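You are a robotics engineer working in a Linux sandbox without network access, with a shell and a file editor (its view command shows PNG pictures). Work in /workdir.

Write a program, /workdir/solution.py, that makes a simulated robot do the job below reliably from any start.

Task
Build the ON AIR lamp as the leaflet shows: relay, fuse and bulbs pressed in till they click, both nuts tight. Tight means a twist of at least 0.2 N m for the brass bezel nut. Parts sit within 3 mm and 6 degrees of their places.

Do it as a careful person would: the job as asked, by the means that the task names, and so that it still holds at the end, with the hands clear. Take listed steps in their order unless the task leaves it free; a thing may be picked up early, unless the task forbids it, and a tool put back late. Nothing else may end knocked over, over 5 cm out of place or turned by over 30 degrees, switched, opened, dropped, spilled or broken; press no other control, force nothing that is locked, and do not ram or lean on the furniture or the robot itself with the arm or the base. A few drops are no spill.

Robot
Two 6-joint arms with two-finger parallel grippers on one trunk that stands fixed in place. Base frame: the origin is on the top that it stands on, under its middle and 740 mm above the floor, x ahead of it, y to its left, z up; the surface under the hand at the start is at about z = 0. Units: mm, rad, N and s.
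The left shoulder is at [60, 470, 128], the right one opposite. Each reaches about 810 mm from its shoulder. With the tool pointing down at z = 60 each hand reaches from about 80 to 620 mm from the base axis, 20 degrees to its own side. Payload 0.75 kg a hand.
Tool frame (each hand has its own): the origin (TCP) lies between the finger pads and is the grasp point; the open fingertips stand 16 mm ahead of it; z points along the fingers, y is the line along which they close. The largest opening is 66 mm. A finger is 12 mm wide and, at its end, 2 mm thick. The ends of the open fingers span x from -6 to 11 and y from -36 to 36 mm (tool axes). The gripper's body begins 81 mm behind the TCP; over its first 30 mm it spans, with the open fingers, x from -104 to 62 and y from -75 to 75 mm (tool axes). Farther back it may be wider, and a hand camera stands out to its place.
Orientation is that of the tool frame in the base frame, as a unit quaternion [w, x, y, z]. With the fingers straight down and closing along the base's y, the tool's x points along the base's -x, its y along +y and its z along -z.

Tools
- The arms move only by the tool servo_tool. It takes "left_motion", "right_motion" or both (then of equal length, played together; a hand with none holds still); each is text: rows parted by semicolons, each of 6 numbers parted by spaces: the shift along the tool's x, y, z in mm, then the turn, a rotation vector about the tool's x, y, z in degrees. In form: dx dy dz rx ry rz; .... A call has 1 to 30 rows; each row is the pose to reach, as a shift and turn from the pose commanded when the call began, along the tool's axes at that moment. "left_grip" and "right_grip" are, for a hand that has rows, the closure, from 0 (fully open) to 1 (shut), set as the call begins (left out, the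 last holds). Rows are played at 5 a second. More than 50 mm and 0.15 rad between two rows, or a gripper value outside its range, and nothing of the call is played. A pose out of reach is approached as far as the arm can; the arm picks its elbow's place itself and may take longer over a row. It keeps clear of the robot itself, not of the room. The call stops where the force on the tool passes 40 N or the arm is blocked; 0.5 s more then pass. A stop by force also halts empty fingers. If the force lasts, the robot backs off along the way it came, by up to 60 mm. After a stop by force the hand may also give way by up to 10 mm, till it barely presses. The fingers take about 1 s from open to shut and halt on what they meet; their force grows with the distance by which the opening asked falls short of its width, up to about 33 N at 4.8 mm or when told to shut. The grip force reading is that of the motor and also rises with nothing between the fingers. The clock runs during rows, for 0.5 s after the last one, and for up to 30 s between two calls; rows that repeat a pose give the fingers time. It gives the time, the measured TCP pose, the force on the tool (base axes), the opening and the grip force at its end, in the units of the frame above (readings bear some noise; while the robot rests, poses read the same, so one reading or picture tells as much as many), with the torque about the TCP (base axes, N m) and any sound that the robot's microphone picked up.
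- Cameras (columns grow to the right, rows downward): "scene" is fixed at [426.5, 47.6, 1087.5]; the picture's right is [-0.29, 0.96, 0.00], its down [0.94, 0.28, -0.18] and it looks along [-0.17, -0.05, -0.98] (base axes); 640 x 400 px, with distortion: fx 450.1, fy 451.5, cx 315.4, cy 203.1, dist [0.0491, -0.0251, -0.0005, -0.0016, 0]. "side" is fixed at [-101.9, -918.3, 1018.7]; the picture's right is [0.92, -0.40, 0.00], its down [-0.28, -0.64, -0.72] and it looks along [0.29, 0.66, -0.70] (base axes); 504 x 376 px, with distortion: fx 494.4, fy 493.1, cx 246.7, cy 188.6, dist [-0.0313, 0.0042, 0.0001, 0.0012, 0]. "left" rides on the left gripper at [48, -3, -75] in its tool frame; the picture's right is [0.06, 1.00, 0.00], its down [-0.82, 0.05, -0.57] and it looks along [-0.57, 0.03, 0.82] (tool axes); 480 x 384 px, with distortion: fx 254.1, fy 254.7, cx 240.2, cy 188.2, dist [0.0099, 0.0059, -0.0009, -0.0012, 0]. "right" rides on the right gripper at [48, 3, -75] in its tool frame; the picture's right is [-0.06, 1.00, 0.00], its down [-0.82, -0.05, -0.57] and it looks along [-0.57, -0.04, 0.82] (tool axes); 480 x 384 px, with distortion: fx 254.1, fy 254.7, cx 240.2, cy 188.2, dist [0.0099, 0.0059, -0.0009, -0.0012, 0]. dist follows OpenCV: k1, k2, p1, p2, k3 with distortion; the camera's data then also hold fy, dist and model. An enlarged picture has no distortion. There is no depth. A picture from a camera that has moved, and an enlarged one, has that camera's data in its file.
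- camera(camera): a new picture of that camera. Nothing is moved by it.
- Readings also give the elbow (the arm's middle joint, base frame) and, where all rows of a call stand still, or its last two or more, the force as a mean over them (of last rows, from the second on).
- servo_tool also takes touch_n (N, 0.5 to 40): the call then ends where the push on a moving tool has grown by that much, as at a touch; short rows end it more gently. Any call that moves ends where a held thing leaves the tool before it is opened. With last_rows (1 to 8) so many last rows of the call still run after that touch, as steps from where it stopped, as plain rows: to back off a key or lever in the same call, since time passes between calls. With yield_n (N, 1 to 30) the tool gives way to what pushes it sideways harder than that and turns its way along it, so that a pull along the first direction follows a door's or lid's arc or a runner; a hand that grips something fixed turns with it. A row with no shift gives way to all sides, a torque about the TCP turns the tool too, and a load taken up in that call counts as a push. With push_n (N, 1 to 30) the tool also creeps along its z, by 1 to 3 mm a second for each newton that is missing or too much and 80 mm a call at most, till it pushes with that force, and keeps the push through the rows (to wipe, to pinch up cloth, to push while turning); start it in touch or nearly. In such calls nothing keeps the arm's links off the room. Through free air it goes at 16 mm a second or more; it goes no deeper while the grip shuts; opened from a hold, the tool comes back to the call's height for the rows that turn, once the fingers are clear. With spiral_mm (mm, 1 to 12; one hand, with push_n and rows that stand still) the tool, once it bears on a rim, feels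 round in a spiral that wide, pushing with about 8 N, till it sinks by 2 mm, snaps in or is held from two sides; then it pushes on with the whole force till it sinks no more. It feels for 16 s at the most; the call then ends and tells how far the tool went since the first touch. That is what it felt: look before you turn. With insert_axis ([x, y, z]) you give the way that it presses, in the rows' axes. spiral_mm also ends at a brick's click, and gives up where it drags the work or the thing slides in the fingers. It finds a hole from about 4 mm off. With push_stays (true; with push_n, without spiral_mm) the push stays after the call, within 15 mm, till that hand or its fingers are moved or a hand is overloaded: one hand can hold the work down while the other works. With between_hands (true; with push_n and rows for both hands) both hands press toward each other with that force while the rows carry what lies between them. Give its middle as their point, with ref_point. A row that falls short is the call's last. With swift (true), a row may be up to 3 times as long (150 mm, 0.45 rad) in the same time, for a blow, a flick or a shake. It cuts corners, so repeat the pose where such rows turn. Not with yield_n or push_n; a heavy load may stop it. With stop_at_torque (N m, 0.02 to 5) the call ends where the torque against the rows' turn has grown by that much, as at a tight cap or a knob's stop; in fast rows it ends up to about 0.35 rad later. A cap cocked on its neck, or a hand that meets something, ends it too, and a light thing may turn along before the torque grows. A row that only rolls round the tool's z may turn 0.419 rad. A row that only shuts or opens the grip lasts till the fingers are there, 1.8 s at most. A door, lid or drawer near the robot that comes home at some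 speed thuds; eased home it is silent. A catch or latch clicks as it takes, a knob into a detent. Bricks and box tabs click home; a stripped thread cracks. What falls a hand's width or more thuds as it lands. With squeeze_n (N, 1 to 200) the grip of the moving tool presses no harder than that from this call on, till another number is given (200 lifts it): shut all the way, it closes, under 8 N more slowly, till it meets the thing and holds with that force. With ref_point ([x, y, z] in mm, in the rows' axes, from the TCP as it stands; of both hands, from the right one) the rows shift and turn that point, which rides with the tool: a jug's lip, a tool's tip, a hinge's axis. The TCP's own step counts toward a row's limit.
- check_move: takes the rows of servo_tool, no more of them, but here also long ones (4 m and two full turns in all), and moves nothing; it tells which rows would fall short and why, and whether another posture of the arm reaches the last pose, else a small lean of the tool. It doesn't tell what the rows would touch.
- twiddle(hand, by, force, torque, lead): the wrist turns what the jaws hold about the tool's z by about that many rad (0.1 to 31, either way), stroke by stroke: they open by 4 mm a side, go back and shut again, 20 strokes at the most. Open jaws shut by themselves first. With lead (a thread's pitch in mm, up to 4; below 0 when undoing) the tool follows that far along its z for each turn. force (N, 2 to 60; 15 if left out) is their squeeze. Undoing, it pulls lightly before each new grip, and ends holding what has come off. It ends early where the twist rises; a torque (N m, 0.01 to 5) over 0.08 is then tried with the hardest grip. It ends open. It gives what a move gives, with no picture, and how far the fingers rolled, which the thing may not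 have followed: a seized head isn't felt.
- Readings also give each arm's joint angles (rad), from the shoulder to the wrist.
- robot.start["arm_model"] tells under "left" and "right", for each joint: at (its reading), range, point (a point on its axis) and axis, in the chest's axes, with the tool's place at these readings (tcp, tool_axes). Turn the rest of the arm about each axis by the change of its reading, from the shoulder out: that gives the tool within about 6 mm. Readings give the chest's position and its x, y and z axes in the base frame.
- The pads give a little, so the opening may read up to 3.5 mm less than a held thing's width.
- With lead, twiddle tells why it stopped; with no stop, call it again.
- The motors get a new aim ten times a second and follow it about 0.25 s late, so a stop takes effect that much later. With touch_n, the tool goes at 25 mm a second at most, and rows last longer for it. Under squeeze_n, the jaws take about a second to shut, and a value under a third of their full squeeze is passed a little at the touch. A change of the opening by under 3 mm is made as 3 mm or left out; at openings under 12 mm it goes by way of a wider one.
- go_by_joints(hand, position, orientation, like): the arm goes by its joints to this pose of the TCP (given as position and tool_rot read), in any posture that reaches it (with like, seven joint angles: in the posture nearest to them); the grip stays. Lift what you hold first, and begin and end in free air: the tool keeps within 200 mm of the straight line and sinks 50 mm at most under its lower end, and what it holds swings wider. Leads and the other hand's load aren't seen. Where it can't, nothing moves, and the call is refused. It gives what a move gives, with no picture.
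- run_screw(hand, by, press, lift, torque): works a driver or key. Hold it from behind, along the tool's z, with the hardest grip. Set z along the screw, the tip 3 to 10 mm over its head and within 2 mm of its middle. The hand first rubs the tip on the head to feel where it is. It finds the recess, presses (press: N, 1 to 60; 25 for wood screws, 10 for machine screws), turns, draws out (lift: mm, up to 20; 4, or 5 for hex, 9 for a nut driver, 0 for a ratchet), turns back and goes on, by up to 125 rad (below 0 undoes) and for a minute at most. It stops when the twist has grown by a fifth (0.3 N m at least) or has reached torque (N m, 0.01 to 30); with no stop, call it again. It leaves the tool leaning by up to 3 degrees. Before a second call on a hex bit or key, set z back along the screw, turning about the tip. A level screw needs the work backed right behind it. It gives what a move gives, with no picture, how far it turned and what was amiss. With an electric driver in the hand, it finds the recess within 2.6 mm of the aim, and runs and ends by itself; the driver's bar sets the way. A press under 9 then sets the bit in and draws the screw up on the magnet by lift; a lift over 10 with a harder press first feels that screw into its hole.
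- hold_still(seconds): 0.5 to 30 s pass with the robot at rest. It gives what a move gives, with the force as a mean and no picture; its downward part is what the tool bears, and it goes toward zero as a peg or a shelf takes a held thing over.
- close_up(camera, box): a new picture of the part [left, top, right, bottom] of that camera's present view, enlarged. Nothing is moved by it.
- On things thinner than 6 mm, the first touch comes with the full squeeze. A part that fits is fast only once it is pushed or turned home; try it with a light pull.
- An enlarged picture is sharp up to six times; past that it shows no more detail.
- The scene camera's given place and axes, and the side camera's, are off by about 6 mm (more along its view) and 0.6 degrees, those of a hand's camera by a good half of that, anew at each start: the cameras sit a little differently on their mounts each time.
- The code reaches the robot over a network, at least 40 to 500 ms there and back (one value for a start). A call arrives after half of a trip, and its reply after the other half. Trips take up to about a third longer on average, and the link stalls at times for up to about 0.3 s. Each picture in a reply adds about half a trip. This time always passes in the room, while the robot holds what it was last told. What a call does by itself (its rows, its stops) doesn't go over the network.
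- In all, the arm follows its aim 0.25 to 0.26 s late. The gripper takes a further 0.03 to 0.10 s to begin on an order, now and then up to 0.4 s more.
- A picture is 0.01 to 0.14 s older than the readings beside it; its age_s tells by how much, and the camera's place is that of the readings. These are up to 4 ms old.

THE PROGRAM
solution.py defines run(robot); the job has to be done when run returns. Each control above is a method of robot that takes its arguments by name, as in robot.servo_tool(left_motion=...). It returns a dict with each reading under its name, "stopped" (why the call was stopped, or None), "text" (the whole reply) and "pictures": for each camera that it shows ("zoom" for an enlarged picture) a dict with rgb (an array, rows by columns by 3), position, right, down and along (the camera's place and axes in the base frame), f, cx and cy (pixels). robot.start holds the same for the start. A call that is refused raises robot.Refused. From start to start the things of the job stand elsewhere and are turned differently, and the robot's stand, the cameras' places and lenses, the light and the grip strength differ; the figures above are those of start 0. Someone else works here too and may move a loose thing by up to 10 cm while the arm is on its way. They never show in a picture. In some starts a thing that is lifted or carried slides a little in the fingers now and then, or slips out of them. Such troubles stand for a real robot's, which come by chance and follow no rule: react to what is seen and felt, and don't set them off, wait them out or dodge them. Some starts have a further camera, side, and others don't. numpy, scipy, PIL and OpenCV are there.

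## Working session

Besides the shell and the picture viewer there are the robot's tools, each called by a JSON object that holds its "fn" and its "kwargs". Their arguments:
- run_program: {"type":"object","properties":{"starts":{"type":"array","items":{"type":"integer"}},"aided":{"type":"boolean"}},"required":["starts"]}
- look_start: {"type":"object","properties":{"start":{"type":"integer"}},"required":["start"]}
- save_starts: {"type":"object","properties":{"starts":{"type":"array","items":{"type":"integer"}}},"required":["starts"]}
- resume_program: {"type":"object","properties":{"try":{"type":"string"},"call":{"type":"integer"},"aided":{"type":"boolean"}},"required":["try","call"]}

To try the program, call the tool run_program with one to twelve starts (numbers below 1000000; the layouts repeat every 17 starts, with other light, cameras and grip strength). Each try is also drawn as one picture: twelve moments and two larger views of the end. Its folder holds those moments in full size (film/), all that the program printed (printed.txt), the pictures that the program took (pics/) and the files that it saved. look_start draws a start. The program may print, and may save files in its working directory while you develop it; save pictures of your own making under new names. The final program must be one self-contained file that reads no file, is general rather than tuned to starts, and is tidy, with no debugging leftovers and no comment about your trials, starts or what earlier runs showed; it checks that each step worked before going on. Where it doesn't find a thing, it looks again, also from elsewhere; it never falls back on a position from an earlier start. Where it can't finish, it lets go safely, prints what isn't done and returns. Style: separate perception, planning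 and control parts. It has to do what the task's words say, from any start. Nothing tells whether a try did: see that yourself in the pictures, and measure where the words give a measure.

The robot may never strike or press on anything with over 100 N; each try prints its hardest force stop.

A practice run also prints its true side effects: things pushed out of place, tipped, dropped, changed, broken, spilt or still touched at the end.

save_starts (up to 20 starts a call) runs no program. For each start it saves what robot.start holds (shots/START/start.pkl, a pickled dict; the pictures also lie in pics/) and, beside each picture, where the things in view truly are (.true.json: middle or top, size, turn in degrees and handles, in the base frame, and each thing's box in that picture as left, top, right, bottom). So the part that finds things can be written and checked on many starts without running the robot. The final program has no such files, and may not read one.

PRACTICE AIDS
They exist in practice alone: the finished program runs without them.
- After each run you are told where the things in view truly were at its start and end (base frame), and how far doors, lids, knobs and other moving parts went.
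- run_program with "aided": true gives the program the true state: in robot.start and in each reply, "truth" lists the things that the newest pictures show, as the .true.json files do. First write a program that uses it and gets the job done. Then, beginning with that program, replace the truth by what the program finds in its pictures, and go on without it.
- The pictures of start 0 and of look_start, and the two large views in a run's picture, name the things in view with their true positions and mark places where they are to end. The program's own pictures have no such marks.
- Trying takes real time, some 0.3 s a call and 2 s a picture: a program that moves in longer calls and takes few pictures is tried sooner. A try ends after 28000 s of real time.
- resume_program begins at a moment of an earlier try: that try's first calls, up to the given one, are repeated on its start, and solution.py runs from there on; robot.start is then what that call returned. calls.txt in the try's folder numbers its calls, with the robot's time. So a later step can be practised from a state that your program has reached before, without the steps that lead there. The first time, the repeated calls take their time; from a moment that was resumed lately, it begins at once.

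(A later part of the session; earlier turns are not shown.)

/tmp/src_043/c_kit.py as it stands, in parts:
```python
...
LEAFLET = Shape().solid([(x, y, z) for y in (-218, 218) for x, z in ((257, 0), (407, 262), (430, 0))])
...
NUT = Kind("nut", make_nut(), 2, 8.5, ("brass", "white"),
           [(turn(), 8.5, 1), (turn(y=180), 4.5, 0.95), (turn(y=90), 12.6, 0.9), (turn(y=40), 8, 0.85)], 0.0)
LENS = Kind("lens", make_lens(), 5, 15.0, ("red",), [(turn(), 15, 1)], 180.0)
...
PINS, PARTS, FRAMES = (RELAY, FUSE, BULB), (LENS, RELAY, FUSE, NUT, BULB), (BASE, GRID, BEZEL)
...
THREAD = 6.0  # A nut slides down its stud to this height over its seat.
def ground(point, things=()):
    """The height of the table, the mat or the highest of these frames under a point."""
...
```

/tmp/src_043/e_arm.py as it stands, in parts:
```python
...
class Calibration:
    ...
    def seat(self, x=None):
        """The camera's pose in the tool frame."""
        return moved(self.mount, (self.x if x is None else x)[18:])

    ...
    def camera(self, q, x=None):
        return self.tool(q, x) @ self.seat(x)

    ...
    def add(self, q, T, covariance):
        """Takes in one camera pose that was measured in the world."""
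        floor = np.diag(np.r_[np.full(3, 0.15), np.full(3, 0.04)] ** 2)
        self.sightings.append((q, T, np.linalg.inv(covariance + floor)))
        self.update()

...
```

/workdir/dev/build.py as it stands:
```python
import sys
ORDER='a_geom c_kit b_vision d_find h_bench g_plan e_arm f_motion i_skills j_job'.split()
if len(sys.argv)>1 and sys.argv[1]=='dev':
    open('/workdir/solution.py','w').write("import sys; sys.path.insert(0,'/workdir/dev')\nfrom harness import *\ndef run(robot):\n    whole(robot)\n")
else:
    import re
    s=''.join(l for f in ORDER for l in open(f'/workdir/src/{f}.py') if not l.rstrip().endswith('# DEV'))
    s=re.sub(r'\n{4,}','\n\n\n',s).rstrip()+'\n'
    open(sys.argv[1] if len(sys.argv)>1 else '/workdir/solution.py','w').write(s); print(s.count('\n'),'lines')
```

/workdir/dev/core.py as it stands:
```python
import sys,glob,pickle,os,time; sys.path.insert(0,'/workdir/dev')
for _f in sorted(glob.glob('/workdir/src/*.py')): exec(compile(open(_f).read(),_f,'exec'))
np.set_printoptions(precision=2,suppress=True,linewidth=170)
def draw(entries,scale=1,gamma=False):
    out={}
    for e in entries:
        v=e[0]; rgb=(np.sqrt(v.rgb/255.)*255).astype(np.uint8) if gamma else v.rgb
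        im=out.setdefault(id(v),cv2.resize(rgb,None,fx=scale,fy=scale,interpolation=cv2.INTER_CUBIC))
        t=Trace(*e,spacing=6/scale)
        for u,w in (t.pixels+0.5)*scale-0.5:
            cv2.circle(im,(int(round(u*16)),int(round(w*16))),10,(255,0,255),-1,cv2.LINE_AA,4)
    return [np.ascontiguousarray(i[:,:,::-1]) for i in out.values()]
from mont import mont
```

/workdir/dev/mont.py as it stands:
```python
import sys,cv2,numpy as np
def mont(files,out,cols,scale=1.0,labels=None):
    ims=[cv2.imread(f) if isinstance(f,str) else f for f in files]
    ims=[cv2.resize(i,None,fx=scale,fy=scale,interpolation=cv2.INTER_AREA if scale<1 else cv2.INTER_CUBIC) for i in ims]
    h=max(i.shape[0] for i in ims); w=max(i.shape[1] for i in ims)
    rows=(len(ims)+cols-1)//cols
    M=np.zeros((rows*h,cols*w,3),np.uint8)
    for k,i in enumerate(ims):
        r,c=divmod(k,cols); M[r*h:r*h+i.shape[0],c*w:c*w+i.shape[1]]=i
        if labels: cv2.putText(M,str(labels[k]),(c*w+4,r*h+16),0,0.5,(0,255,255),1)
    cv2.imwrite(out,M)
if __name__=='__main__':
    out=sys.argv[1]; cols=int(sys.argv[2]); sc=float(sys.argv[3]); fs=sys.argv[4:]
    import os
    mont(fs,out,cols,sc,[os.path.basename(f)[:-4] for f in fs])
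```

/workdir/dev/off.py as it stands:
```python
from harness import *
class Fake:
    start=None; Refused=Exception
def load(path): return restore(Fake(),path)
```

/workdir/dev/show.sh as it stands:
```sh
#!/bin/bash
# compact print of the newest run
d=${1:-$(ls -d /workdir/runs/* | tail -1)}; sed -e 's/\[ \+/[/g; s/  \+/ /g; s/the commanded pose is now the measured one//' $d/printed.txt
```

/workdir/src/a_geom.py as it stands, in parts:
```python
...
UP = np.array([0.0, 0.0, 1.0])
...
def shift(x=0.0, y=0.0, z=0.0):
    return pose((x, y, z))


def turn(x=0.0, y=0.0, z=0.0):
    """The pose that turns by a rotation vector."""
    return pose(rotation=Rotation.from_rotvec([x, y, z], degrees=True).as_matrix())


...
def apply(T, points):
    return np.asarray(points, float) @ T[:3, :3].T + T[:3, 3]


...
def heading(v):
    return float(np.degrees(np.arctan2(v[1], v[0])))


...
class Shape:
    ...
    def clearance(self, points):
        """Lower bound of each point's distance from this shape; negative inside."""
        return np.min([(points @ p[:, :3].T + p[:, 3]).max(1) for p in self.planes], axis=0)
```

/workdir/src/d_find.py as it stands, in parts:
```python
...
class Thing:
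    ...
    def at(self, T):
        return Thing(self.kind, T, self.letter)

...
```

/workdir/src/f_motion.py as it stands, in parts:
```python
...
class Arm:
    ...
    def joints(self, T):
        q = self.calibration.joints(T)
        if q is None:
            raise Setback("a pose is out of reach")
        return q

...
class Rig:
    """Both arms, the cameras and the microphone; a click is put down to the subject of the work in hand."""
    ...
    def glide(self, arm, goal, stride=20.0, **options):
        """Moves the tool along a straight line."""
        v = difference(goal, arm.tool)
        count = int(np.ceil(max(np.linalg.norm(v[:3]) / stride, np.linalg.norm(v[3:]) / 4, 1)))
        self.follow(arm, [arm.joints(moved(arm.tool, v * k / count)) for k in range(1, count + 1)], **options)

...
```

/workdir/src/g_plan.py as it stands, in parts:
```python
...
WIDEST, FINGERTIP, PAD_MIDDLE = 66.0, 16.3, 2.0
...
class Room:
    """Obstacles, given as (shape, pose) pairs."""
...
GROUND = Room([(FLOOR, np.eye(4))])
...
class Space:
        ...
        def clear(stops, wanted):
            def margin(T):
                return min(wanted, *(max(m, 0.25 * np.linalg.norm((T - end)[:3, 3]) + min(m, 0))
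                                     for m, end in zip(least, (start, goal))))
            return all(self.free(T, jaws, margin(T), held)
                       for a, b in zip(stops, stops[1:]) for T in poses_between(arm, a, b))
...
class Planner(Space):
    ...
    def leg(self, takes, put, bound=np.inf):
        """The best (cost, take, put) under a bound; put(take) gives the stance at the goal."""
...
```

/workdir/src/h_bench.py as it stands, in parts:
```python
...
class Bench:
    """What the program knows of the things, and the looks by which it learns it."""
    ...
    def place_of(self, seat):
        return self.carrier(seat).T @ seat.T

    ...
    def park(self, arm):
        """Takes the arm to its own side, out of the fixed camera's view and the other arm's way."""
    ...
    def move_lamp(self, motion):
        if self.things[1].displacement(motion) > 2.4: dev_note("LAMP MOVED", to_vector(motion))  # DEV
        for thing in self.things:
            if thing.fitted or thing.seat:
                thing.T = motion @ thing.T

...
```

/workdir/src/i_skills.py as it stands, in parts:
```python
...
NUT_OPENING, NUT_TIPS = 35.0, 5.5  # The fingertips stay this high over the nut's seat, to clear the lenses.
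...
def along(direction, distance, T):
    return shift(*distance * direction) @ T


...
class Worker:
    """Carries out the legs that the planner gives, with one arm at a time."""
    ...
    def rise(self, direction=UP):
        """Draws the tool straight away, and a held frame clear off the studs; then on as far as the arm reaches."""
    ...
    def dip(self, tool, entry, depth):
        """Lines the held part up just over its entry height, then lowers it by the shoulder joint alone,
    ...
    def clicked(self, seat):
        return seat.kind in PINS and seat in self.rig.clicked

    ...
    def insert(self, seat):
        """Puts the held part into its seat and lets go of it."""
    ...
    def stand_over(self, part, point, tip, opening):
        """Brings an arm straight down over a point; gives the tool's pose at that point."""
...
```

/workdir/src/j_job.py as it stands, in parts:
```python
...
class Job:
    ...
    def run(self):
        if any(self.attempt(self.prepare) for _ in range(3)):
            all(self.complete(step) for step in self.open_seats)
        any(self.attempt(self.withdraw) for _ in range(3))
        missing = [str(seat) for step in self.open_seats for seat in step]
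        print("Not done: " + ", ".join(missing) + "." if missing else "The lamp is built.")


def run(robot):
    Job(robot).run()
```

```bash
cd /workdir; python dev/build.py; bash dev/show.sh | cut -c1-220 | grep -v "frame \|survey" | head -120
```

```text
2651 lines
ck 108 SEAT relay [12. 24.] t=0
 #1 examine relay score 0.95 moved [0.4 -0. -0.9] [-0.1 -0.2 -0.3] cal 0.4/0.10(0.93,149)
 plan relay: right lean 35A w21.6 gap 7 G[-10.6 0. 33. ] cost 1.8+0.8+1.3 
 #2 hover relay score 0.71 moved [-0. 0. 0.3] [0.4 -0.5 -0. ] cal 0.8/0.21(0.94,159)
 grasp off [1.35 0.15 0.65] closed 20.9 21.6
 #3 in hand relay score 1.00 moved [-0.6 -0. -0.2] [0. 1. -0.] cal 0.5/0.12(0.93,83)
 #4 in hand relay score 0.90 moved [0.1 0. 0.1] [0. 0.2 0. ] cal 0.7/0.03(0.99,202)
 seat [0.01 -0.04] 1.0 289
 lined up 0.36 7 sunk 1.22 [0.13 -0.21] [-1.7 -3.4 5.4]
 push 7 [0.09 -0.01 5. ] [5.4 4.2 10.8]
 push 12 [-0.05 -0.18 4.19] [3.3 1.7 17.5]
 [330 servo_tool] heard: snap 
 push 18 [-0.01 -0.08 -0.22] [3.1 2.6 19.2]
 inserted [-0.01 -0.08 -0.22] 0.11 [3.1 2.6 19.2] True
 seat [0.27 0.21] 0.96 323
 #5 inspect relay score 0.95 moved [0. -0.1 0.4] [0.5 0.1 -0.1] cal 0.3/0.27(0.96,210)
 height 0.51 
ck 154 SEAT fuse [-14. 24.] t=342
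 #6 examine fuse score 0.84 moved [0.1 0.2 0.5] [2.8 -2.2 -0.4] cal 0.2/0.16(0.90,259)
 plan fuse: right lean 65B w14.1 gap 4 G[20.1 0. 23.5] cost 0.9+1.4+1.2 
 #7 hover fuse score 0.66 moved [0. 0. 0.] [-0. -0. 0.3] cal 0.3/0.25(0.91,148)
 grasp off [0.56 -0.07 0.33] closed 12.5 14.1
 #8 in hand fuse score 0.94 moved [0.2 0.1 0.1] [-0. -0.2 0. ] cal 0.2/0.15(0.95,185)
 #9 in hand fuse score 0.69 moved [0.2 -0.3 0. ] [0.1 -0. -0.1] cal 0.6/0.12(0.95,376)
 seat [0.01 0.14] 0.96 469
 lined up 0.4 6 sunk 1.27 [-0. -0.6] [-0.1 -2.8 7.7]
 push 7 [0.02 -0.69 6.05] [1.7 -1.7 9.3]
 push 12 [-0.3 -0.28 4.83] [0.9 -0.8 16.4]
 [407 servo_tool] heard: snap 
 push 18 [-0.77 -0.77 -0.06] [1.8 -2.8 19. ]
 inserted [-0.77 -0.77 -0.06] 1.36 [1.8 -2.8 19. ] True
 seat [0.06 -0.02] 0.99 269
 #10 inspect fuse score 0.67 moved [0. -0.1 0.3] [0.4 -0. 0. ] cal 0.6/0.18(0.98,246)
 height 0.32 
The lamp is built.
real 213 cpu 18
 
```

```bash
cd /workdir; sed -n 1,400p src/a_geom.py | sed -n 60,201p; grep -n "class Thing" -A42 src/*.py | cut -d- -f3- | head -70; python - <<'E'
import pickle
L=pickle.load(open('/workdir/dev/layouts.pkl','rb')); print(type(L),len(L)); 
k=list(L)[0] if isinstance(L,dict) else 0
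print(L[k][0],[(a,b[:3,3].round(),c) for a,b,c in L[k][1]])
E
ls runs | tail -70 | tr '\n' ' '
```

```text
def moved(T, v):
    """T shifted and turned about its own origin by a six-vector in the outer axes."""
    return pose(T[:3, 3] + v[:3], turn(*v[3:6])[:3, :3] @ T[:3, :3])


def difference(goal, T):
    """The six-vector with which moved() takes T to goal."""
    return np.r_[goal[:3, 3] - T[:3, 3], to_vector(goal @ inverse(T))[3:]]


def frame(position, z_axis, y_hint):
    """The pose with this z axis whose y axis is nearest to the hint."""
    z = unit(np.asarray(z_axis, float))
    x = unit(np.cross(y_hint, z))
    return pose(position, np.stack([x, np.cross(z, x), z], 1))


def angle_between(a, b):
    return float(np.degrees(np.arccos(np.clip(unit(a) @ unit(b), -1, 1))))


def heading(v):
    return float(np.degrees(np.arctan2(v[1], v[0])))


def level(T):
    """A pose without its height and its tilt."""
    return shift(*T[:2, 3]) @ turn(z=heading(T[:3, 0]))


def ring(radius, z, centre=(0, 0), sides=24):
    a = np.arange(sides) * 2 * np.pi / sides
    return np.stack([centre[0] + radius * np.cos(a), centre[1] + radius * np.sin(a), np.full(sides, z)], 1)


def rectangle(half_x, half_y, z, centre=(0, 0)):
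    return np.array([[centre[0] + i * half_x, centre[1] + j * half_y, z]
                     for i, j in ((1, 1), (-1, 1), (-1, -1), (1, -1))], float)


SHARP, SMOOTH, INNER = 0, 1, 2  # An edge shows always, only on the outline, or only within it.


class Shape:
    """A rigid thing as convex solids and the edges that a camera can see on them."""

    def __init__(self):
        self.corners, self.planes, self._edges = [], [], []

    def solid(self, corners):
        corners = np.asarray(corners, float)
        self.corners.append(corners)
        self.planes.append(np.unique(ConvexHull(corners).equations.round(6), axis=0))
        return self

    def edge(self, a, b, normal_1, normal_2, style=SHARP):
        """An edge between two faces."""
        self._edges.append(np.r_[a, b, normal_1, normal_2, style])
        return self

    def mark(self, outline, normal=UP):
        """A closed line on a face: the rim of a hole, or a print."""
        for a, b in zip(outline, np.roll(outline, -1, 0)):
            self.edge(a, b, normal, normal)
        return self

    def stack(self, outlines, upright=SHARP, ends=SHARP):
        """A convex solid through level outlines, listed from the bottom up."""
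        self.solid(np.vstack(outlines))
        following = [np.roll(o, -1, 0) for o in outlines]
        sides = [unit(np.cross(following[k] - outlines[k], outlines[k + 1] - outlines[k]))
                 for k in range(len(outlines) - 1)]
        faces = [np.tile(-UP, (len(outlines[0]), 1))] + sides + [np.tile(UP, (len(outlines[0]), 1))]
        for k, outline in enumerate(outlines):
            for i, corner in enumerate(outline):
                self.edge(corner, following[k][i], faces[k][i], faces[k + 1][i], SMOOTH if 0 < k < len(sides) else ends)
                if k < len(sides):
                    self.edge(corner, outlines[k + 1][i], sides[k][i - 1], sides[k][i], upright)
        return self

    def rounded(self, half_x, half_y, z0, z1, radius):
        """A box with rounded edges."""
        def outline(z, r):
            corners = rectangle(half_x - radius, half_y - radius, z)
            return np.vstack([corner + np.roll(ring(r, 0, sides=8), -2 * k, 0)[:3] for k, corner in enumerate(corners)])
        steps = ((0, 0.05), (0.3, 0.7), (1, 1))
        self.stack([outline(z0 + radius * rise, radius * share) for rise, share in steps]
                   + [outline(z1 - radius * rise, radius * share) for rise, share in steps[::-1]], SMOOTH, SMOOTH)
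        inset = 0.28 * radius
        for edge in Shape().box(half_x - inset, half_y - inset, z0 + inset, z1 - inset).edges:
            step = radius * unit(edge[3:6] - edge[:3])
            self.edge(edge[:3] + step, edge[3:6] - step, edge[6:9], edge[9:12], INNER)
        return self

    def box(self, half_x, half_y, z0, z1, centre=(0, 0)):
        return self.stack([rectangle(half_x, half_y, z, centre) for z in (z0, z1)])

    def lathe(self, profile, centre=(0, 0), sides=24):
        """A solid of revolution through (radius, z) pairs."""
        return self.stack([ring(r, z, centre, sides) for r, z in profile], SMOOTH)

    def block(self, xs, ys, zs):
        """A solid without visible edges, between these bounds."""
        return self.solid(list(itertools.product(xs, ys, zs)))

    def edges(self):
        return np.array(self._edges)

    def cloud(self):
        """Points along the creases of the solids, for collision tests."""
        points = []
        for corners in self.corners:
            hull = ConvexHull(corners)
            points.append(corners[hull.vertices])
            for face, others in enumerate(hull.neighbors):
                for k, other in enumerate(others):
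                    if face < other and hull.equations[face, :3] @ hull.equations[other, :3] < 0.9:
                        a, b = corners[np.delete(hull.simplices[face], k)]
                        count = int(min(np.linalg.norm(b - a) / 3, 10 + np.linalg.norm(b - a) / 12))
                        points.append(np.linspace(a, b, count + 2)[1:-1])
        return np.vstack(points)

    def hides(self, eye, points):
        """Which points lie behind this shape, seen from the eye (all in its own frame)."""
        hidden = np.zeros(len(points), bool)
        rays = points - eye
        end = 1 - 0.4 / np.maximum(np.linalg.norm(rays, axis=1), 1e-6)
        for planes in self.planes:
            start = planes[:, :3] @ eye + planes[:, 3] + 0.03
            slope = rays @ planes[:, :3].T
            slope[np.abs(slope) < 1e-9] = 1e-9
            t = -start / slope
            enter = np.where(slope < 0, t, 0).max(1)
            hidden |= enter < np.minimum(np.where(slope > 0, t, 1).min(1), end)
        return hidden

    def clearance(self, points):
        """Lower bound of each point's distance from this shape; negative inside."""
        return np.min([(points @ p[:, :3].T + p[:, 3]).max(1) for p in self.planes], axis=0)
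src/d_find.py:7:class Thing:
    """The board, the base or a part at a pose in the world; a part first gets a seat, then it is fitted there."""

    def __init__(self, kind, T, letter=None):
        self.kind, self.T, self.letter = kind, T, letter
        self.seat, self.fitted, self.failures, self.tried = None, kind is BASE, 0, []

    def __str__(self):
        return f"{self.kind.name} {self.letter}" if self.letter else self.kind.name

    @property
    def shape(self):
        return LETTERED[self.letter] if self.letter else self.kind.shape

    @property
    def middle(self):
        return self.T[:3, 3] + self.kind.middle * self.T[:3, 2]

    def at(self, T):
        return Thing(self.kind, T, self.letter)

    def displacement(self, motion):
        """The farthest that a motion takes any corner."""
        corners = apply(self.T, self.shape.corners[0])
        return np.linalg.norm(apply(motion, corners) - corners, axis=1).max()


def entries(view, camera, things, screens=()):
    """The layout for fit_edges of some things in one view; they hide each other, and screens hide them."""
    to_camera = inverse(camera)
    placed = [(thing.shape, to_camera @ thing.T) for thing in list(things) + list(screens)]
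    return [(view, shape, T, placed[:k] + placed[k + 1:]) for k, (shape, T) in enumerate(placed[:len(things)])]


def find_board(view, things):
    """The world's pose in the robot's base frame, roughly, from a whole picture of the fixed camera."""
    maps, best = view.edge_maps(1.0), (-1.0, None)
    middle = view.on_level([view.size / 2], MAT_TOP)[0]
    for yaw in range(-12, 13, 2):
        guess = shift(300, np.clip(middle[1], -80, 80)) @ turn(z=yaw) @ shift(-40, 0, 0)
        for reach in (80, 8):
            traces = [Trace(*entry, spacing=3) for entry in entries(view, inverse(guess) @ view.given, things)]
            slide, score = best_slide(traces, maps, reach, 2 if reach > 8 else 1)
<class 'dict'> 17
-65.0 [('board', array([0., 0., 0.]), None), ('grid', array([110.,   0.,  11.]), None), ('bezel', array([203.,  -0.,  16.]), None), ('lens', array([   3., -287.,   10.]), 'O'), ('lens', array([-107.,  189.,   -1.]), 'R'), ('lens', array([ -92., -116.,    5.]), 'N'), ('lens', array([110., 292.,  10.]), 'I'), ('lens', array([ -3., 353.,  10.]), 'A'), ('relay', array([169., 427.,  12.]), None), ('fuse', array([  96., -224.,   17.]), None), ('nut', array([ 111., -377.,   10.]), None), ('nut', array([ 232., -267.,   10.]), None), ('bulb', array([ 213., -349.,   19.]), None), ('bulb', array([ 78., 399.,  19.]), None), ('bulb', array([222., 396.,   9.]), None), ('bulb', array([ 213., -233.,   17.]), None), ('bulb', array([ 65., 430.,   9.]), None)]
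027_start1 027_start2 028_start1 029_start1 029_start2 029_start4 029_start6 029_start7 029_start9 030_start1 030_start10 030_start11 030_start13 030_start3 030_start7 031_start7 032_start0 032_start12 032_start15 032_start16 032_start5 032_start8 033_start34 033_start36 033_start39 033_start42 033_start46 033_start47 033_start50 033_start52 034_start54 034_start55 034_start57 034_start58 034_start60 034_start61 034_start62 034_start65 034_start66 034_start68 034_start70 034_start84 040_start1016 040_start1026 040_start1029 040_start1041 040_start1058 040_start1061 040_start1073 040_start1079 040_start1084 040_start54 040_start57 040_start70 041_start1058 042_start1079 043_start101 043_start102 043_start103 043_start104 043_start105 043_start106 043_start107 043_start108 043_start109 043_start110 043_start111 043_start112 044_start102 045_start102 
```

```bash
cd /workdir; cat src/d_find.py
```

```text
# ======================================================================================
# Perception, part 2: finding the board and the parts.
# ======================================================================================

class Thing:
    """The board, the base or a part at a pose in the world; a part first gets a seat, then it is fitted there."""

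    def __init__(self, kind, T, letter=None):
        self.kind, self.T, self.letter = kind, T, letter
        self.seat, self.fitted, self.failures, self.tried = None, kind is BASE, 0, []

    def __str__(self):
        return f"{self.kind.name} {self.letter}" if self.letter else self.kind.name

    @property
    def shape(self):
        return LETTERED[self.letter] if self.letter else self.kind.shape

    @property
    def middle(self):
        return self.T[:3, 3] + self.kind.middle * self.T[:3, 2]

    def at(self, T):
        return Thing(self.kind, T, self.letter)

    def displacement(self, motion):
        """The farthest that a motion takes any corner."""
        corners = apply(self.T, self.shape.corners[0])
        return np.linalg.norm(apply(motion, corners) - corners, axis=1).max()


def entries(view, camera, things, screens=()):
    """The layout for fit_edges of some things in one view; they hide each other, and screens hide them."""
    to_camera = inverse(camera)
    placed = [(thing.shape, to_camera @ thing.T) for thing in list(things) + list(screens)]
    return [(view, shape, T, placed[:k] + placed[k + 1:]) for k, (shape, T) in enumerate(placed[:len(things)])]


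def find_board(view, things):
    """The world's pose in the robot's base frame, roughly, from a whole picture of the fixed camera."""
    maps, best = view.edge_maps(1.0), (-1.0, None)
    middle = view.on_level([view.size / 2], MAT_TOP)[0]
    for yaw in range(-12, 13, 2):
        guess = shift(300, np.clip(middle[1], -80, 80)) @ turn(z=yaw) @ shift(-40, 0, 0)
        for reach in (80, 8):
            traces = [Trace(*entry, spacing=3) for entry in entries(view, inverse(guess) @ view.given, things)]
            slide, score = best_slide(traces, maps, reach, 2 if reach > 8 else 1)
            pixel = view.project(guess[:3, 3] + 20 * UP)
            guess = shift(*(view.on_level(pixel + slide, 20) - view.on_level(pixel, 20))[0]) @ guess
        best = max(best, (score, guess), key=lambda pair: pair[0])
    return best[1]


def fit_camera(views, camera, things, screens, spread, reaches, pivot=None):
    """The camera's pose that lays these things on the pictures' edges, and the fit."""
    pivot = camera if pivot is None else shift(*pivot)

    def placed(x):
        return moved(pivot, x) @ inverse(pivot) @ camera
    fit = fit_edges(lambda x: [entry for view in views for entry in entries(view, placed(x), things, screens)],
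                    spread, reaches, spacing=6)
    return placed(fit.x), fit


def locate_hand_camera(view, doubt, things, screens):
    """Fits the pose of a hand's camera, starting from view.T, which is that far off (mm, degrees)."""
    reach, spread = 3 * np.hypot(doubt[0] / 200, np.radians(doubt[1])) * view.focal[0], np.repeat(doubt, 3)

    def refined(start, reaches=(12, 9, 7, 5, 4, 3, 2, 2)):
        return fit_camera([view], start, things, screens(start), 2 * spread + np.repeat((1, 0.3), 3), reaches)

    def aimed(start):
        traces = [Trace(*entry, spacing=6) for entry in entries(view, start, things, screens(start))]
        slide, score = best_slide(traces, view.edge_maps(2.0), min(reach, 70), 2)
        return score, start @ turn(*np.degrees([slide[1], -slide[0]] / view.focal), 0)
    if reach < 5:
        return refined(view.T, (5, 3, 2, 2))
    random, best = np.random.default_rng(0), refined(view.T)
    for count in (8, 30, 60):
        if best[1].support > 0.8 or best[1].count < 60:
            break
        offsets = random.normal(0, spread * (1, 1, 0.6, 0, 0, 0.8), (count, 6))
        starts = [aimed(view.T @ from_vector(offset)) for offset in offsets]
        starts = [start for _, start in sorted(starts, key=lambda pair: -pair[0])[:3]] + [best[0]]
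        best = max([best] + [refined(start) for start in starts], key=lambda found: found[1].support)
    return best


def tile_boxes(view, points, zoom):
    """Boxes of the picture whose enlargements together show these points."""
    pixels, size = view.project(points), view.size / zoom
    pixels, boxes = pixels[view.contains(pixels, 2)], []
    while len(pixels):
        corner = pixels[pixels[:, 1].argmin()]
        options = [np.clip(corner - size * (share, 0.08), 0, view.size - size) for share in np.arange(0.08, 1, 0.12)]
        covers = [(np.abs(pixels - option - size / 2) < size * 0.44).all(1) | (pixels == corner).all(1)
                  for option in options]
        best = int(np.argmax([cover.sum() for cover in covers]))
        boxes.append(np.r_[options[best], options[best] + size])
        pixels = pixels[~covers[best]]
    return boxes


class Plan:
    """The table seen from straight above, pieced together from views; one pixel is one millimetre."""

    def __init__(self, views, low, high, z=18.0):
        self.views, self.low, self.z = views, np.array(low, float), z
        grid = np.stack(np.meshgrid(np.arange(low[0], high[0]), np.arange(low[1], high[1]), [z], indexing="ij"), -1)
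        points, shape = grid.reshape(-1, 3), grid.shape[:2]
        self.rgb, self.source = np.zeros(shape + (3,), np.uint8), np.full(shape, -1)
        inset = np.zeros(shape)
        for k, view in enumerate(views):
            pixels = view.project(points).reshape(shape + (2,))
            depth = np.minimum(pixels, view.size - 1 - pixels).min(-1)
            better = depth > inset
            self.rgb[better] = view.sample(pixels, view.rgb)[better]
            self.source[better], inset[better] = k, depth[better]
        self.level = float(np.median(self.rgb[self.source >= 0][:, 1])) if (self.source >= 0).any() else 1.0

    def spots(self, kind):
        """Places that have a kind's colour, the likeliest first, each with the view that shows it."""
        found = []
        for colour in kind.colours:
            mask = cv2.morphologyEx(coloured(self.rgb, colour, self.level).astype(np.uint8), cv2.MORPH_CLOSE,
                                    np.ones((1, 1) if colour == "white" else (4, 4), np.uint8))
            if kind in (NUT, LENS):
                mask = without_holes(mask, 900 if kind is LENS else 90)
            depth = cv2.GaussianBlur(cv2.distanceTransform(mask, cv2.DIST_L2, 5), (0, 0), 1.5)
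            least, most = {LENS: (10, 60), NUT: (2.2 if colour == "brass" else 9, 14)}.get(kind, (3.5, 1e4))
            merit = depth if colour != "white" else depth / 20
            if kind is BULB:
                bright = np.sqrt(self.rgb.min(2).astype(np.float32))
                merit = cv2.GaussianBlur(bright, (0, 0), 4) - 0.5 * cv2.GaussianBlur(bright, (0, 0), 12)
            peaks = (merit >= cv2.dilate(merit, np.ones((15, 15)))) & (depth > least) & (depth < most)
            found += [(merit[i, j], np.r_[self.low + (i, j), self.z], self.views[self.source[i, j]])
                      for i, j in np.argwhere(peaks)]
        return [spot[1:] for spot in sorted(found, key=lambda spot: -spot[0])]


def without_holes(mask, largest):
    _, labels, stats, _ = cv2.connectedComponentsWithStats(1 - mask, connectivity=4)
    return mask | (stats[:, cv2.CC_STAT_AREA] < largest)[labels].astype(np.uint8)


def coloured(rgb, colour, level):
    """Which pixels have this colour; level is the brightness of the ground in that picture."""
    r, g, b = np.moveaxis(rgb.astype(np.float32) + 3, -1, 0)
    return {"red": lambda: (r > 2.1 * g) & (r > 2.0 * b) & (g < 1.45 * b),
            "orange": lambda: ((r > 1.22 * g) | (r > 250)) & (g > 1.3 * b) & (g < 2.7 * b) & (r > 1.7 * b),
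            "brass": lambda: (r > 0.9 * g) & (r < 1.65 * g) & (g > 1.4 * b),
            "teal": lambda: (g > 1.4 * r) & (b > 1.55 * r) & (b < 1.4 * g),
            "blue": lambda: (b > 1.6 * r) & (b > 1.3 * g),
            "white": lambda: np.minimum(np.minimum(r, g), 1.1 * b) > min(1.5 * level, 215)}[colour]()


def find_heaps(view):
    """The cloth that lies about on the table, as convex heaps."""
    mask = cv2.morphologyEx(coloured(view.rgb, "teal", view.level).astype(np.uint8), cv2.MORPH_OPEN, np.ones((3, 3)))
    mask, heaps = cv2.morphologyEx(mask, cv2.MORPH_CLOSE, np.ones((7, 7))), []
    for contour in cv2.findContours(mask, cv2.RETR_EXTERNAL, cv2.CHAIN_APPROX_SIMPLE)[0]:
        if cv2.contourArea(contour) > 300:
            low, high = (view.on_level(cv2.convexHull(contour)[:, 0], z) for z in (0.0, 55.0))
            middle = (high.min(0) + high.max(0)) / 2
            if not ground(middle) and (np.abs(middle[:2]) < (350, 750)).all():
                heaps.append(Shape().solid(np.vstack([low, high, middle + 0.65 * (high - middle) + 35 * UP])))
    return heaps


def colour_share(thing, view, screens=()):
    """How much of a part's body shows its colour in this view."""
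    corners = thing.shape.corners[-1]
    middle = corners.mean(0)
    inside = np.vstack([middle + share * (corners - middle) for share in (0.5, 0.65, 0.8)])
    points = apply(thing.T, inside)
    pixels = view.project(points)
    keep = view.contains(pixels)
    for screen in screens:
        to_screen = inverse(screen.T)
        keep &= ~screen.shape.hides(apply(to_screen, view.T[:3, 3]), apply(to_screen, points))
    if keep.sum() < 4:
        return 0.0
    rgb = view.sample(pixels[keep][None], view.rgb)[0]
    return float(np.any([coloured(rgb, colour, view.level) for colour in thing.kind.colours], 0).mean())


def near(things, point, distance=70.0):
    """The things that may reach to within about this distance of a point."""
    return [thing for thing in things
            if thing.shape.clearance(apply(inverse(thing.T), [point]))[0] < distance]


def fit_thing(thing, views, screens, doubt, slide=False, axes=np.eye(3)):
    """The part as the views show it. doubt is how far off it may be: mm, mm in height and degrees,
    or six such figures along and about the given axes."""
    doubt = np.array(doubt if len(doubt) == 6 else [doubt[0], *doubt, doubt[2], doubt[2]], float)
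    pivot = thing.T @ shift(z=thing.kind.middle)
    distance = np.linalg.norm(pivot[:3, 3] - views[0].T[:3, 3])
    scale = views[0].focal[0] / distance

    def placed(x):
        return thing.at(moved(pivot, np.r_[axes @ x[:3], axes @ x[3:]]) @ shift(z=-thing.kind.middle))

    def layout(x):
        return [entries(view, view.T, [placed(x)], view.screens + screens)[0] for view in views]
    start = np.zeros(6)
    if slide:
        view = views[0]
        offset, _ = best_slide([Trace(*layout(start)[0])], view.edge_maps(min(0.7 * scale, 2.5)),
                               2 * doubt[0] * scale, 1 + (scale > 2))
        start[:3] = (view.T[:3, 3] + distance * view.rays(view.project(pivot[:3, 3]) + offset)[0] - pivot[:3, 3]) @ axes
    last = max(2.0, 0.7 * scale)
    reaches = np.geomspace(max(min(doubt[0] + 0.12 * doubt[4], 4.0) * scale, 1.5 * last), last, 6)
    fit = fit_edges(layout, doubt, reaches, start, max(2.5, scale))
    return placed(fit.x), fit


def read_letter(lens, view):
    """The lens with its letter, turned so that the letter's top points along its x; and how well that matches."""
    steps = np.arange(-FACE_HALF, FACE_HALF + 0.1, 1.0)
    face = np.stack(np.meshgrid(steps, steps, [LETTER_TOP], indexing="ij"), -1).reshape(-1, 3)
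    options = []
    for quarter in range(4):
        T = lens.T @ turn(z=90 * quarter)
        white = view.sample(view.project(apply(T, face))[None], view.rgb)[0][:, 1].astype(float)
        for letter, mask in LETTER_MASKS.items():
            print_ = cv2.blur(mask.astype(np.float32), (25, 25))[::FACE_SCALE, ::FACE_SCALE].ravel()
            options.append((float(np.corrcoef(white + 1e-6 * print_, print_)[0, 1]), Thing(LENS, T, letter)))
    match, lens = max(options, key=lambda option: option[0])
    return lens, match


def rest_poses(kind, point, others):
    """How a part may lie near a point: (turns, height of its middle, how likely)."""
    outward = np.asarray(point[:2]) - MAT_CENTRE
    rim = np.abs(np.abs(outward) - MAT_HALF)
    levels = {ground(point), ground(point, others), *((0.0, MAT_TOP) if rim.min() < 10 else ())}
    grounds = [(np.eye(4), level) for level in levels]
    for k in np.flatnonzero(rim < 25):
        slope = np.cross(UP, np.eye(3)[k]) * np.sign(outward[k]) * (14 if kind is LENS else 25)
        grounds.append((turn(*slope), MAT_TOP / 2))
    for (slope, level), (rest, height, odds) in itertools.product(grounds, kind.rests):
        yaws = np.arange(0, max(kind.period, 1) if abs(rest[2, 2]) > 0.99 else 360, 12.0)
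        yield [slope @ turn(z=yaw) @ rest for yaw in yaws], level + height, odds


def sunk(thing):
    """How deep a thing reaches into the table or the mat."""
    return max(-FLOOR.clearance(apply(thing.T, thing.shape.cloud)).min(), 0.0)


def judge(thing, fit, view, screens):
    """How well a fitted part agrees with a view, from 0 to 1."""
    if any(other.shape.clearance(apply(inverse(other.T), [thing.middle]))[0] < 2 for other in screens):
        return 0.0
    share = colour_share(thing, view, view.screens + screens) if thing.kind.colours else 1.0
    return fit.support * min(share / (0.35 if thing.kind is LENS else 0.75), 1) * fit.count / (fit.count + 8)


def recognise(kind, point, view, others):
    """The part of this kind that best explains a coloured spot, and a score from 0 to 1."""
    screens, ray = near(others, point), view.project(point)
    scale = view.focal[0] / np.linalg.norm(point - view.T[:3, 3])
    maps, best = view.edge_maps(min(0.9 * scale, 2.5)), (None, 0.0)
    for turns, height, odds in rest_poses(kind, point, screens):
        middle, options = view.on_level(ray, height)[0], []
        for T in turns:
            thing = Thing(kind, shift(*middle) @ T @ shift(z=-kind.middle))
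            trace = Trace(*entries(view, view.T, [thing], view.screens)[0], spacing=max(2.5, scale))
            if len(trace) > 10:
                slide, score = best_slide([trace], maps, (9 if kind is LENS else 6) * scale, 1 + (scale > 2))
                options.append((score, thing.at(shift(*(view.on_level(ray + slide, height)[0] - middle)) @ thing.T)))
        peaks = [option for k, option in enumerate(options)
                 if option[0] >= max(options[k - 1][0], options[(k + 1) % len(options)][0])]
        for _, start in sorted(peaks, key=lambda option: -option[0])[:4]:
            thing, fit = fit_thing(start, [view], screens, (2.0, 2.5, 12.0))
            match = 1.0
            if kind is LENS:
                thing, match = read_letter(thing, view)
                thing, fit = fit_thing(thing, [view], screens, (1.5, 2.5, 8.0))
                thing, match = read_letter(thing, view)
            score = judge(thing, fit, view, screens) * min(match / 0.8, 1) * odds - 0.015 * sunk(thing)
            if score > best[1]:
                best = (thing, score)
    return best


def find_parts(plan, known, unlikely, least=0.5):
    """The parts in a plan that are missing among the known things; unlikely tells which places to pass over."""
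    found, wanted = [], {kind: kind.count - sum(thing.kind is kind for thing in known) for kind in PARTS}
    for kind in PARTS:
        options, tried = [], []
        for point, view in plan.spots(kind):
            if sum(score > least + 0.12 for _, score in options) >= wanted[kind] or len(tried) > 24:
                break
            taken = [thing for thing in known + found + [thing for thing, score in options if score > least]
                     if thing.kind in PARTS or thing.kind is GRID and not thing.fitted and kind.colours[-1] == "white"]
            eye, end = view.T[:3, 3], view.on_level(view.project(point), -5)
            covers = [(LEAFLET, np.eye(4))] + [(thing.shape, inverse(thing.T)) for thing in taken]
            if any(np.linalg.norm(point - other) < 6 for other in tried) or any(
                    shape.hides(apply(T, eye), apply(T, end))[0] for shape, T in covers):
                continue
            tried.append(point)
            thing, score = recognise(kind, point, view, known + found)
            if thing and not unlikely(thing.middle):
                options.append((thing, score))
            if DEBUG: print("   spot", kind.name, point.round(), round(score, 2))  # DEV
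        chosen = []
        for thing, score in sorted(options, key=lambda option: -option[1]):
            if score > least and len(chosen) < wanted[kind] and not any(
                    np.linalg.norm(thing.middle - other.middle) < 12 or thing.letter and thing.letter == other.letter
                    for other in chosen + found + [other for other in known if other.kind.colours]):
                thing.score = score  # DEV
                chosen.append(thing)
        found += chosen
    return found


def still_there(part, tiles, screens):
    """Whether the fixed camera's pictures show a loose part where it was."""
    view = min(tiles, key=lambda tile: np.abs(tile.project(part.middle)[0] / tile.size - 0.5).max())
    found, fit = fit_thing(part, [view], screens, (1.0, 1.0, 4.0))
    return judge(found, fit, view, screens) > 0.6


def has_left(thing, view, screens):
    """Whether a close view shows clearly that a loose thing is no longer where it was."""
    def layout(x):
        return entries(view, view.T, [thing.at(shift(*x) @ thing.T)], screens)
    points = Trace(*layout(np.zeros(3))[0]).points
    if len(points) < (25 if thing.kind in PARTS else 60):
        return False
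    scale = view.focal[0] / np.median(np.linalg.norm(apply(thing.T, points) - view.T[:3, 3], axis=1))
    fit = fit_edges(layout, (3.0, 3.0, 3.0), np.maximum(scale * np.array([5, 4, 3, 2.5]), 3))
    return fit.support < (0.62 if thing.kind is GRID else 0.34) and not (
        thing.kind.colours and colour_share(thing, view, screens) > 0.15)


def measure_loose(part, views, screens):
    """A loose part as close views show it, and a score from 0 to 1."""
    spread = 10.0 if part.kind in PARTS else 2.0
    starts = [fit_thing(part, [view], screens, (4.0, 4.0, 0.7 * spread), slide=True)[0] for view in views]
    if part.kind in PARTS:
        starts += [recognise(part.kind, part.middle, view, screens)[0] for view in views]
    options = []
    for start in [part] + [start for start in starts if start and start.letter == part.letter]:
        for doubt in ((3.0, 3.0, spread), (1.5, 1.5, 0.6 * spread)):
            start, fit = fit_thing(start, views, screens, doubt)
        options.append((start, np.mean([judge(start, fit, view, screens) for view in views])))
    return max(options, key=lambda option: option[1])


def measure_held(part, tool, view):
    """A held part as the hand's camera shows it, and a score. It may have slid or swung between the pads."""
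    found, fit = fit_thing(part, [view], [], (0.6, 0.6, 0.6, 0.7, 1.5, 0.7), axes=tool[:3, :3])
    best, pads = (found, fit.support), tool @ shift(PAD_MIDDLE, 0, 10)
    for swing, back in ((0, 0), (0, 7), (20, 0), (-20, 0), (40, 0), (-40, 0)) if fit.support < 0.72 else ():
        start = part.at(pads @ turn(y=swing) @ inverse(pads) @ part.T @ shift(z=back))
        start = fit_thing(start, [view], [], (4.0, 1.0, 4.0, 1.5, 12.0, 1.5), True, tool[:3, :3])[0]
        found, fit = fit_thing(start, [view], [], (1.0, 0.6, 1.0, 1.0, 3.0, 1.0), axes=tool[:3, :3])
        gripped = part.shape.clearance(apply(inverse(found.T) @ tool, [(PAD_MIDDLE, 0, z) for z in (0, 8, 15)])).min()
        score = fit.support * fit.count / (fit.count + 4) - 0.2 - 0.002 * abs(swing) - 0.005 * back
        if score > best[1] and gripped < 3:
            best = (found, score)
    return best


def measure_seated(part, views, screens, entry):
    """A part that stands in its seat, fully home or higher, as views show it; and a score from 0 to 1."""
    play, tilt = (0.4, 2.0) if part.kind in PINS + (NUT,) else (0.8, 3.0 if part.kind is LENS else 0.7)
    options = []
    for height in np.arange(0, min(entry, 14), 2.5):
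        start = part.at(shift(z=height) @ part.T)
        found, fit = fit_thing(start, views, screens, (play, play, 1.5, tilt, tilt, tilt))
        if np.linalg.norm((found.T - part.T)[:2, 3]) < 2.5:
            options.append((found, fit.support * fit.count / (fit.count + 4)))
    return max(options, key=lambda option: option[1] - 0.01 * (option[0].T - part.T)[2, 3], default=(part, 0.0))


def measure_frame(thing, view, screens, wide):
    """The base or the fitted grid as one close view shows it, and the fit; it may have slid on its level."""
    options = [fit_thing(thing, [view], screens, (0.6, 0.6, 0.05, 0.02, 0.02, 0.2))]
    for yaw in (0, 2.5, -2.5) if wide else ():
        start, _ = fit_thing(thing.at(thing.T @ turn(z=yaw)), [view], screens, (7.0, 7.0, 0.05, 0.02, 0.02, 1.5), True)
        start = thing.at(level(start.T @ inverse(thing.T)) @ thing.T)
        options.append(fit_thing(start, [view], screens, (1.5, 1.5, 0.05, 0.02, 0.02, 0.6)))
    return max(options, key=lambda option: option[1].support + 0.06 * (option is options[0]))


def find_frame(thing, whole, tiles, screens):
    """The base, the grid or the bezel, looked for where it was and then all around; and the fit's support."""
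    def refined(start):
        shown = [view for view in tiles if view.contains(view.project(apply(start.T, start.shape.corners[0]))).any()]
        return fit_thing(start, shown or [whole], screens, (4.0, 4.0, 2.0))
    found, fit = refined(thing)
    if fit.support < 0.8:
        maps, starts = whole.edge_maps(1.0), []
        scale = whole.focal[0] / np.linalg.norm(thing.middle - whole.T[:3, 3])
        for yaw in np.arange(-45, 46, 1.5):
            start = thing.at(shift(*thing.T[:3, 3]) @ turn(z=heading(thing.T[:3, 0]) + yaw))
            slide, score = best_slide([Trace(*entries(whole, whole.T, [start])[0], spacing=3)], maps, 130 * scale, 1)
            pixel, z = whole.project(start.middle), start.middle[2]
            starts.append((score, start.at(shift(*(whole.on_level(pixel + slide, z)[0] - start.middle)) @ start.T)))
        starts = [start for _, start in sorted(starts, key=lambda pair: -pair[0])[:3]]
        starts += [start.at(start.T @ turn(z=180)) for start in starts if start.kind.period > 180]
        found, fit = max([(found, fit)] + [refined(start) for start in starts], key=lambda pair: pair[1].support)
    return found, fit.support
DEBUG = False  # DEV
```

```bash
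cd /workdir; cat > dev/virt.py <<'E'
"""whole-job planning with perfect sight and motion, on shuffled layouts"""
from off import *
import core, io, types, traceback
G=core.__dict__
for n in ('dev_note','dev_fit','dev_checkpoint','dev_things','dev_look'): G[n]=lambda *a,**k:None
LOG=[]
G['dev_plan']=lambda part,leg: LOG.append(f"{part}:{leg[0].arm.name[0]}{leg[0].hold.lean}{'' if leg[2] else '>'}")
FIT=types.SimpleNamespace(count=100,support=1.0)
G['fit_thing']=lambda t,*a,**k:(t.at(t.T.copy()),FIT)
G['judge']=lambda *a:1.0
G['measure_loose']=lambda p,*a:(p.at(p.T.copy()),1.0)
G['measure_held']=lambda p,*a:(p,1.0)
G['measure_seated']=lambda p,*a:(p,1.0)
G['measure_frame']=lambda p,*a:(p,FIT)
def call(s,tool,**k): return {'stopped':None}
def play(s,arm,aims,grip=None,**o):
    aims=list(aims); arm.aim=aims[-1]
    if grip is not None: arm.width=max(grip,s.block if grip==0 else 0)
def follow(s,arm,path,free=True,**o):
    if o.get('grip') is not None: arm.width=o['grip']
    arm.q=arm.aim=np.array(path[-1])
    assert (arm.q>arm.chain.limits[:,0]-0.01).all() and (arm.q<arm.chain.limits[:,1]+0.01).all(),('limit',np.degrees(arm.q).round())
def settle(s,arm,goal,*a,**k): arm.q=arm.aim=arm.joints(goal); return 0.0
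Rig.call=call; Rig.play=play; Rig.follow=follow; Rig.settle=settle; Rig.resume=lambda s,a:None; Rig.block=0
Bench.look=lambda s,arm,grasp=None,learn=True: types.SimpleNamespace(T=arm.calibration.camera(arm.q),screens=[])
Bench.watch_things=lambda *a,**k:None
Bench.survey=lambda s:[s.park(a) for a in s.rig.arms]
Bench.search=lambda s,seat:None
_take=Worker.take
def take(s,part,tk,put,views):
    s.rig.block=tk.hold.width
    try: _take(s,part,tk,put,views)
    finally: s.rig.block=0
Worker.take=take
def drive(s,tool,seat):
    s.dip(tool,seat.entry,3.5); s.rig.glide(s.arm,tool); s.rig.clicked.add(seat); return True
Worker.drive=drive
def lower(s,tool,seat):
    s.dip(tool,seat.entry,3.5); s.rig.glide(s.arm,along(UP,THREAD if seat.kind is NUT else 0,tool))
Worker.lower=lower
_secure=Worker.secure
def secure(s,part,seat):
    if seat.kind in PINS+(LENS,) and R.random()<0.3:
        s.stand_over(part, apply(part.T, (0, 0, part.kind.height)), (2.5, 0, FINGERTIP), 0); s.rise()
    _secure(s,part,seat)
Worker.secure=secure
def screw(s,nut,seat):
    level=s.bench.place_of(seat)[2,3]
    tool=s.stand_over(nut, np.r_[nut.T[:2, 3], level + NUT_TIPS], (0, 0, FINGERTIP), NUT_OPENING)
    s.rig.glide(s.arm,tool); s.arm.q=s.arm.q.copy(); s.arm.q[5]=R.uniform(-2.8,2.8); s.rise()
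Worker.screw=screw
def shuffle(b,part):
    others=[t for t in b.things if t is not part]; room=Room([(t.shape,t.T) for t in others]+[(LEAFLET,np.eye(4))]+[(h,np.eye(4)) for h in b.heaps])
    for _ in range(200):
        a=R.uniform(0,2*np.pi); d=R.uniform(20,100); mid=part.middle+d*np.array([np.cos(a),np.sin(a),0])
        if not(-130<mid[0]<290 and abs(mid[1])<470): continue
        rest,h,_=part.kind.rests[0] if R.random()<0.75 else part.kind.rests[R.integers(len(part.kind.rests))]
        yaw=R.uniform(0,360) if part.kind in PARTS else heading(part.T[:3,0])+R.uniform(-8,8)
        T=shift(mid[0],mid[1],ground(mid)+h+0.05)@turn(z=yaw)@rest@shift(z=-part.kind.middle)
        if GROUND.clearance(part.shape,T,2)>-0.6 and room.clearance(part.shape,shift(z=0.3)@T,3)>GAP and all(np.linalg.norm((mid-a.shoulder)[:2])>150 for a in b.rig.arms):
            part.T=T; LOG.append(f"~{part}{mid[:2].round()}"); return
GAP=float(os.environ.get('GAP',1))
BASES=[sorted(glob.glob(d+'/ck*.pkl'))[0][len('/workdir/runs/'):] for d in sorted(glob.glob('/workdir/runs/0[3-9]*')) if glob.glob(d+'/ck00[6-8]*.pkl')]
def one(seed,verbose=False):
    global R; R=np.random.default_rng(seed); LOG.clear()
    for _ in range(99):
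        base=BASES[R.integers(len(BASES))]
        try: job=load(base)
        except Exception: continue
        b=job.bench
        if len(b.things)==18 and not any(t.seat for t in b.things): break
    for t in b.things[4:]:
        if R.random()<0.3: shuffle(b,t)
    if R.random()<0.25: shuffle(b,b.things[2+R.integers(2)])
    for a in job.rig.arms: a.aim=a.q
    out=io.StringIO(); t0=time.time()
    fill=job.fill
    def f(seat,step):
        if R.random()<0.1: b.move_lamp(shift(*R.normal((-2,0),3))@turn(z=R.normal(0,0.7)))
        fill(seat,step)
    job.fill=f
    with contextlib.redirect_stdout(sys.stdout if verbose else out):
        try: job.run()
        except Exception: print('Setback: CRASH',traceback.format_exc()[-600:])
    lines=[l for l in out.getvalue().split('\n') if l.startswith(('Setback','While','Not done'))]
    short=[f"{l[9:] if l[0]=='S' else l}x{len(list(g))}" for l,g in itertools.groupby(lines)]
    print(seed,base[:14],'%.0fs'%(time.time()-t0),sum('>' in l for l in LOG),'stopovers',' | '.join(short),flush=True)
    return job
if __name__=='__main__':
    for s in range(int(sys.argv[1]),int(sys.argv[2])): one(s)
E
timeout 500 python dev/virt.py 0 4
```

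```text
(no output)
```

```bash
cd /workdir; timeout 100 python -X faulthandler - <<'E' 2>&1 | tail -40
import sys; sys.path.insert(0,'dev')
import faulthandler; faulthandler.dump_traceback_later(80,exit=True)
sys.stdout.reconfigure(line_buffering=True)
from virt import *
print(len(BASES))
one(0,True)
E
```

```text
Traceback (most recent call last):
  File "/workdir/src/j_job.py", line 24, in attempt
    action(*arguments)
    ~~~~~~^^^^^^^^^^^^
  File "/workdir/dev/virt.py", line 80, in f
    fill(seat,step)
    ~~~~^^^^^^^^^^^
  File "/workdir/src/j_job.py", line 76, in fill
    self.worker.insert(seat)
    ~~~~~~~~~~~~~~~~~~^^^^^^
  File "/workdir/src/i_skills.py", line 308, in insert
    caught = self.drive(tool, seat)
  File "/workdir/dev/virt.py", line 36, in drive
    s.dip(tool,seat.entry,3.5); s.rig.glide(s.arm,tool); s.rig.clicked.add(seat); return True
    ~~~~~^^^^^^^^^^^^^^^^^^^^^
  File "/workdir/src/i_skills.py", line 218, in dip
    dev_note("lined up", error, SETTLES[-1][0], "sunk", entry - self.height_over(tool), (self.grasp.placed.T - tool @ held.T)[:2, 3], arm.force)  # DEV
                                ~~~~~~~^^^^
IndexError: list index out of range

SEAT relay [12. 24.] t=0
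Timeout (0:01:20)!
Thread 0x00007fb66b10d780 (most recent call first):
  File "/workdir/src/g_plan.py", line 48 in clearance
  File "/workdir/src/g_plan.py", line 311 in <genexpr>
  File "/workdir/src/g_plan.py", line 311 in stance
  File "/workdir/src/g_plan.py", line 321 in take
  File "/workdir/src/g_plan.py", line 340 in <genexpr>
  File "/workdir/src/g_plan.py", line 341 in takes
  File "/workdir/src/g_plan.py", line 413 in plan
  File "/workdir/src/i_skills.py", line 184 in bring
  File "/workdir/src/j_job.py", line 74 in fill
  File "/workdir/dev/virt.py", line 80 in f
  File "/workdir/src/j_job.py", line 24 in attempt
  File "/workdir/src/j_job.py", line 87 in complete
  File "/workdir/src/j_job.py", line 99 in <genexpr>
  File "/workdir/src/j_job.py", line 99 in run
  File "/workdir/dev/virt.py", line 83 in one
  File "<stdin>", line 6 in <module>
```

```bash
cd /workdir; sed -i "s/^LOG=\[\]/LOG=[]; SETTLES.append((0,0))/" dev/virt.py; export OMP_NUM_THREADS=1 OPENBLAS_NUM_THREADS=1; time timeout 400 python dev/virt.py 0 2
```

```text
0 040_start1073/ 79s 2 stopovers 
1 034_start55/ck 49s 2 stopovers 
real	2m9.659s
user	2m8.800s
sys	0m0.241s
```

```bash
cd /workdir; export OMP_NUM_THREADS=1 OPENBLAS_NUM_THREADS=1; (setsid nohup nice -n 19 python dev/virt.py 2 400 > /tmp/virt1.txt 2>&1 &) ; python dev/build.py dev; cat solution.py
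```

```text
import sys; sys.path.insert(0,'/workdir/dev')
from harness import *
def run(robot):
    whole(robot)
```

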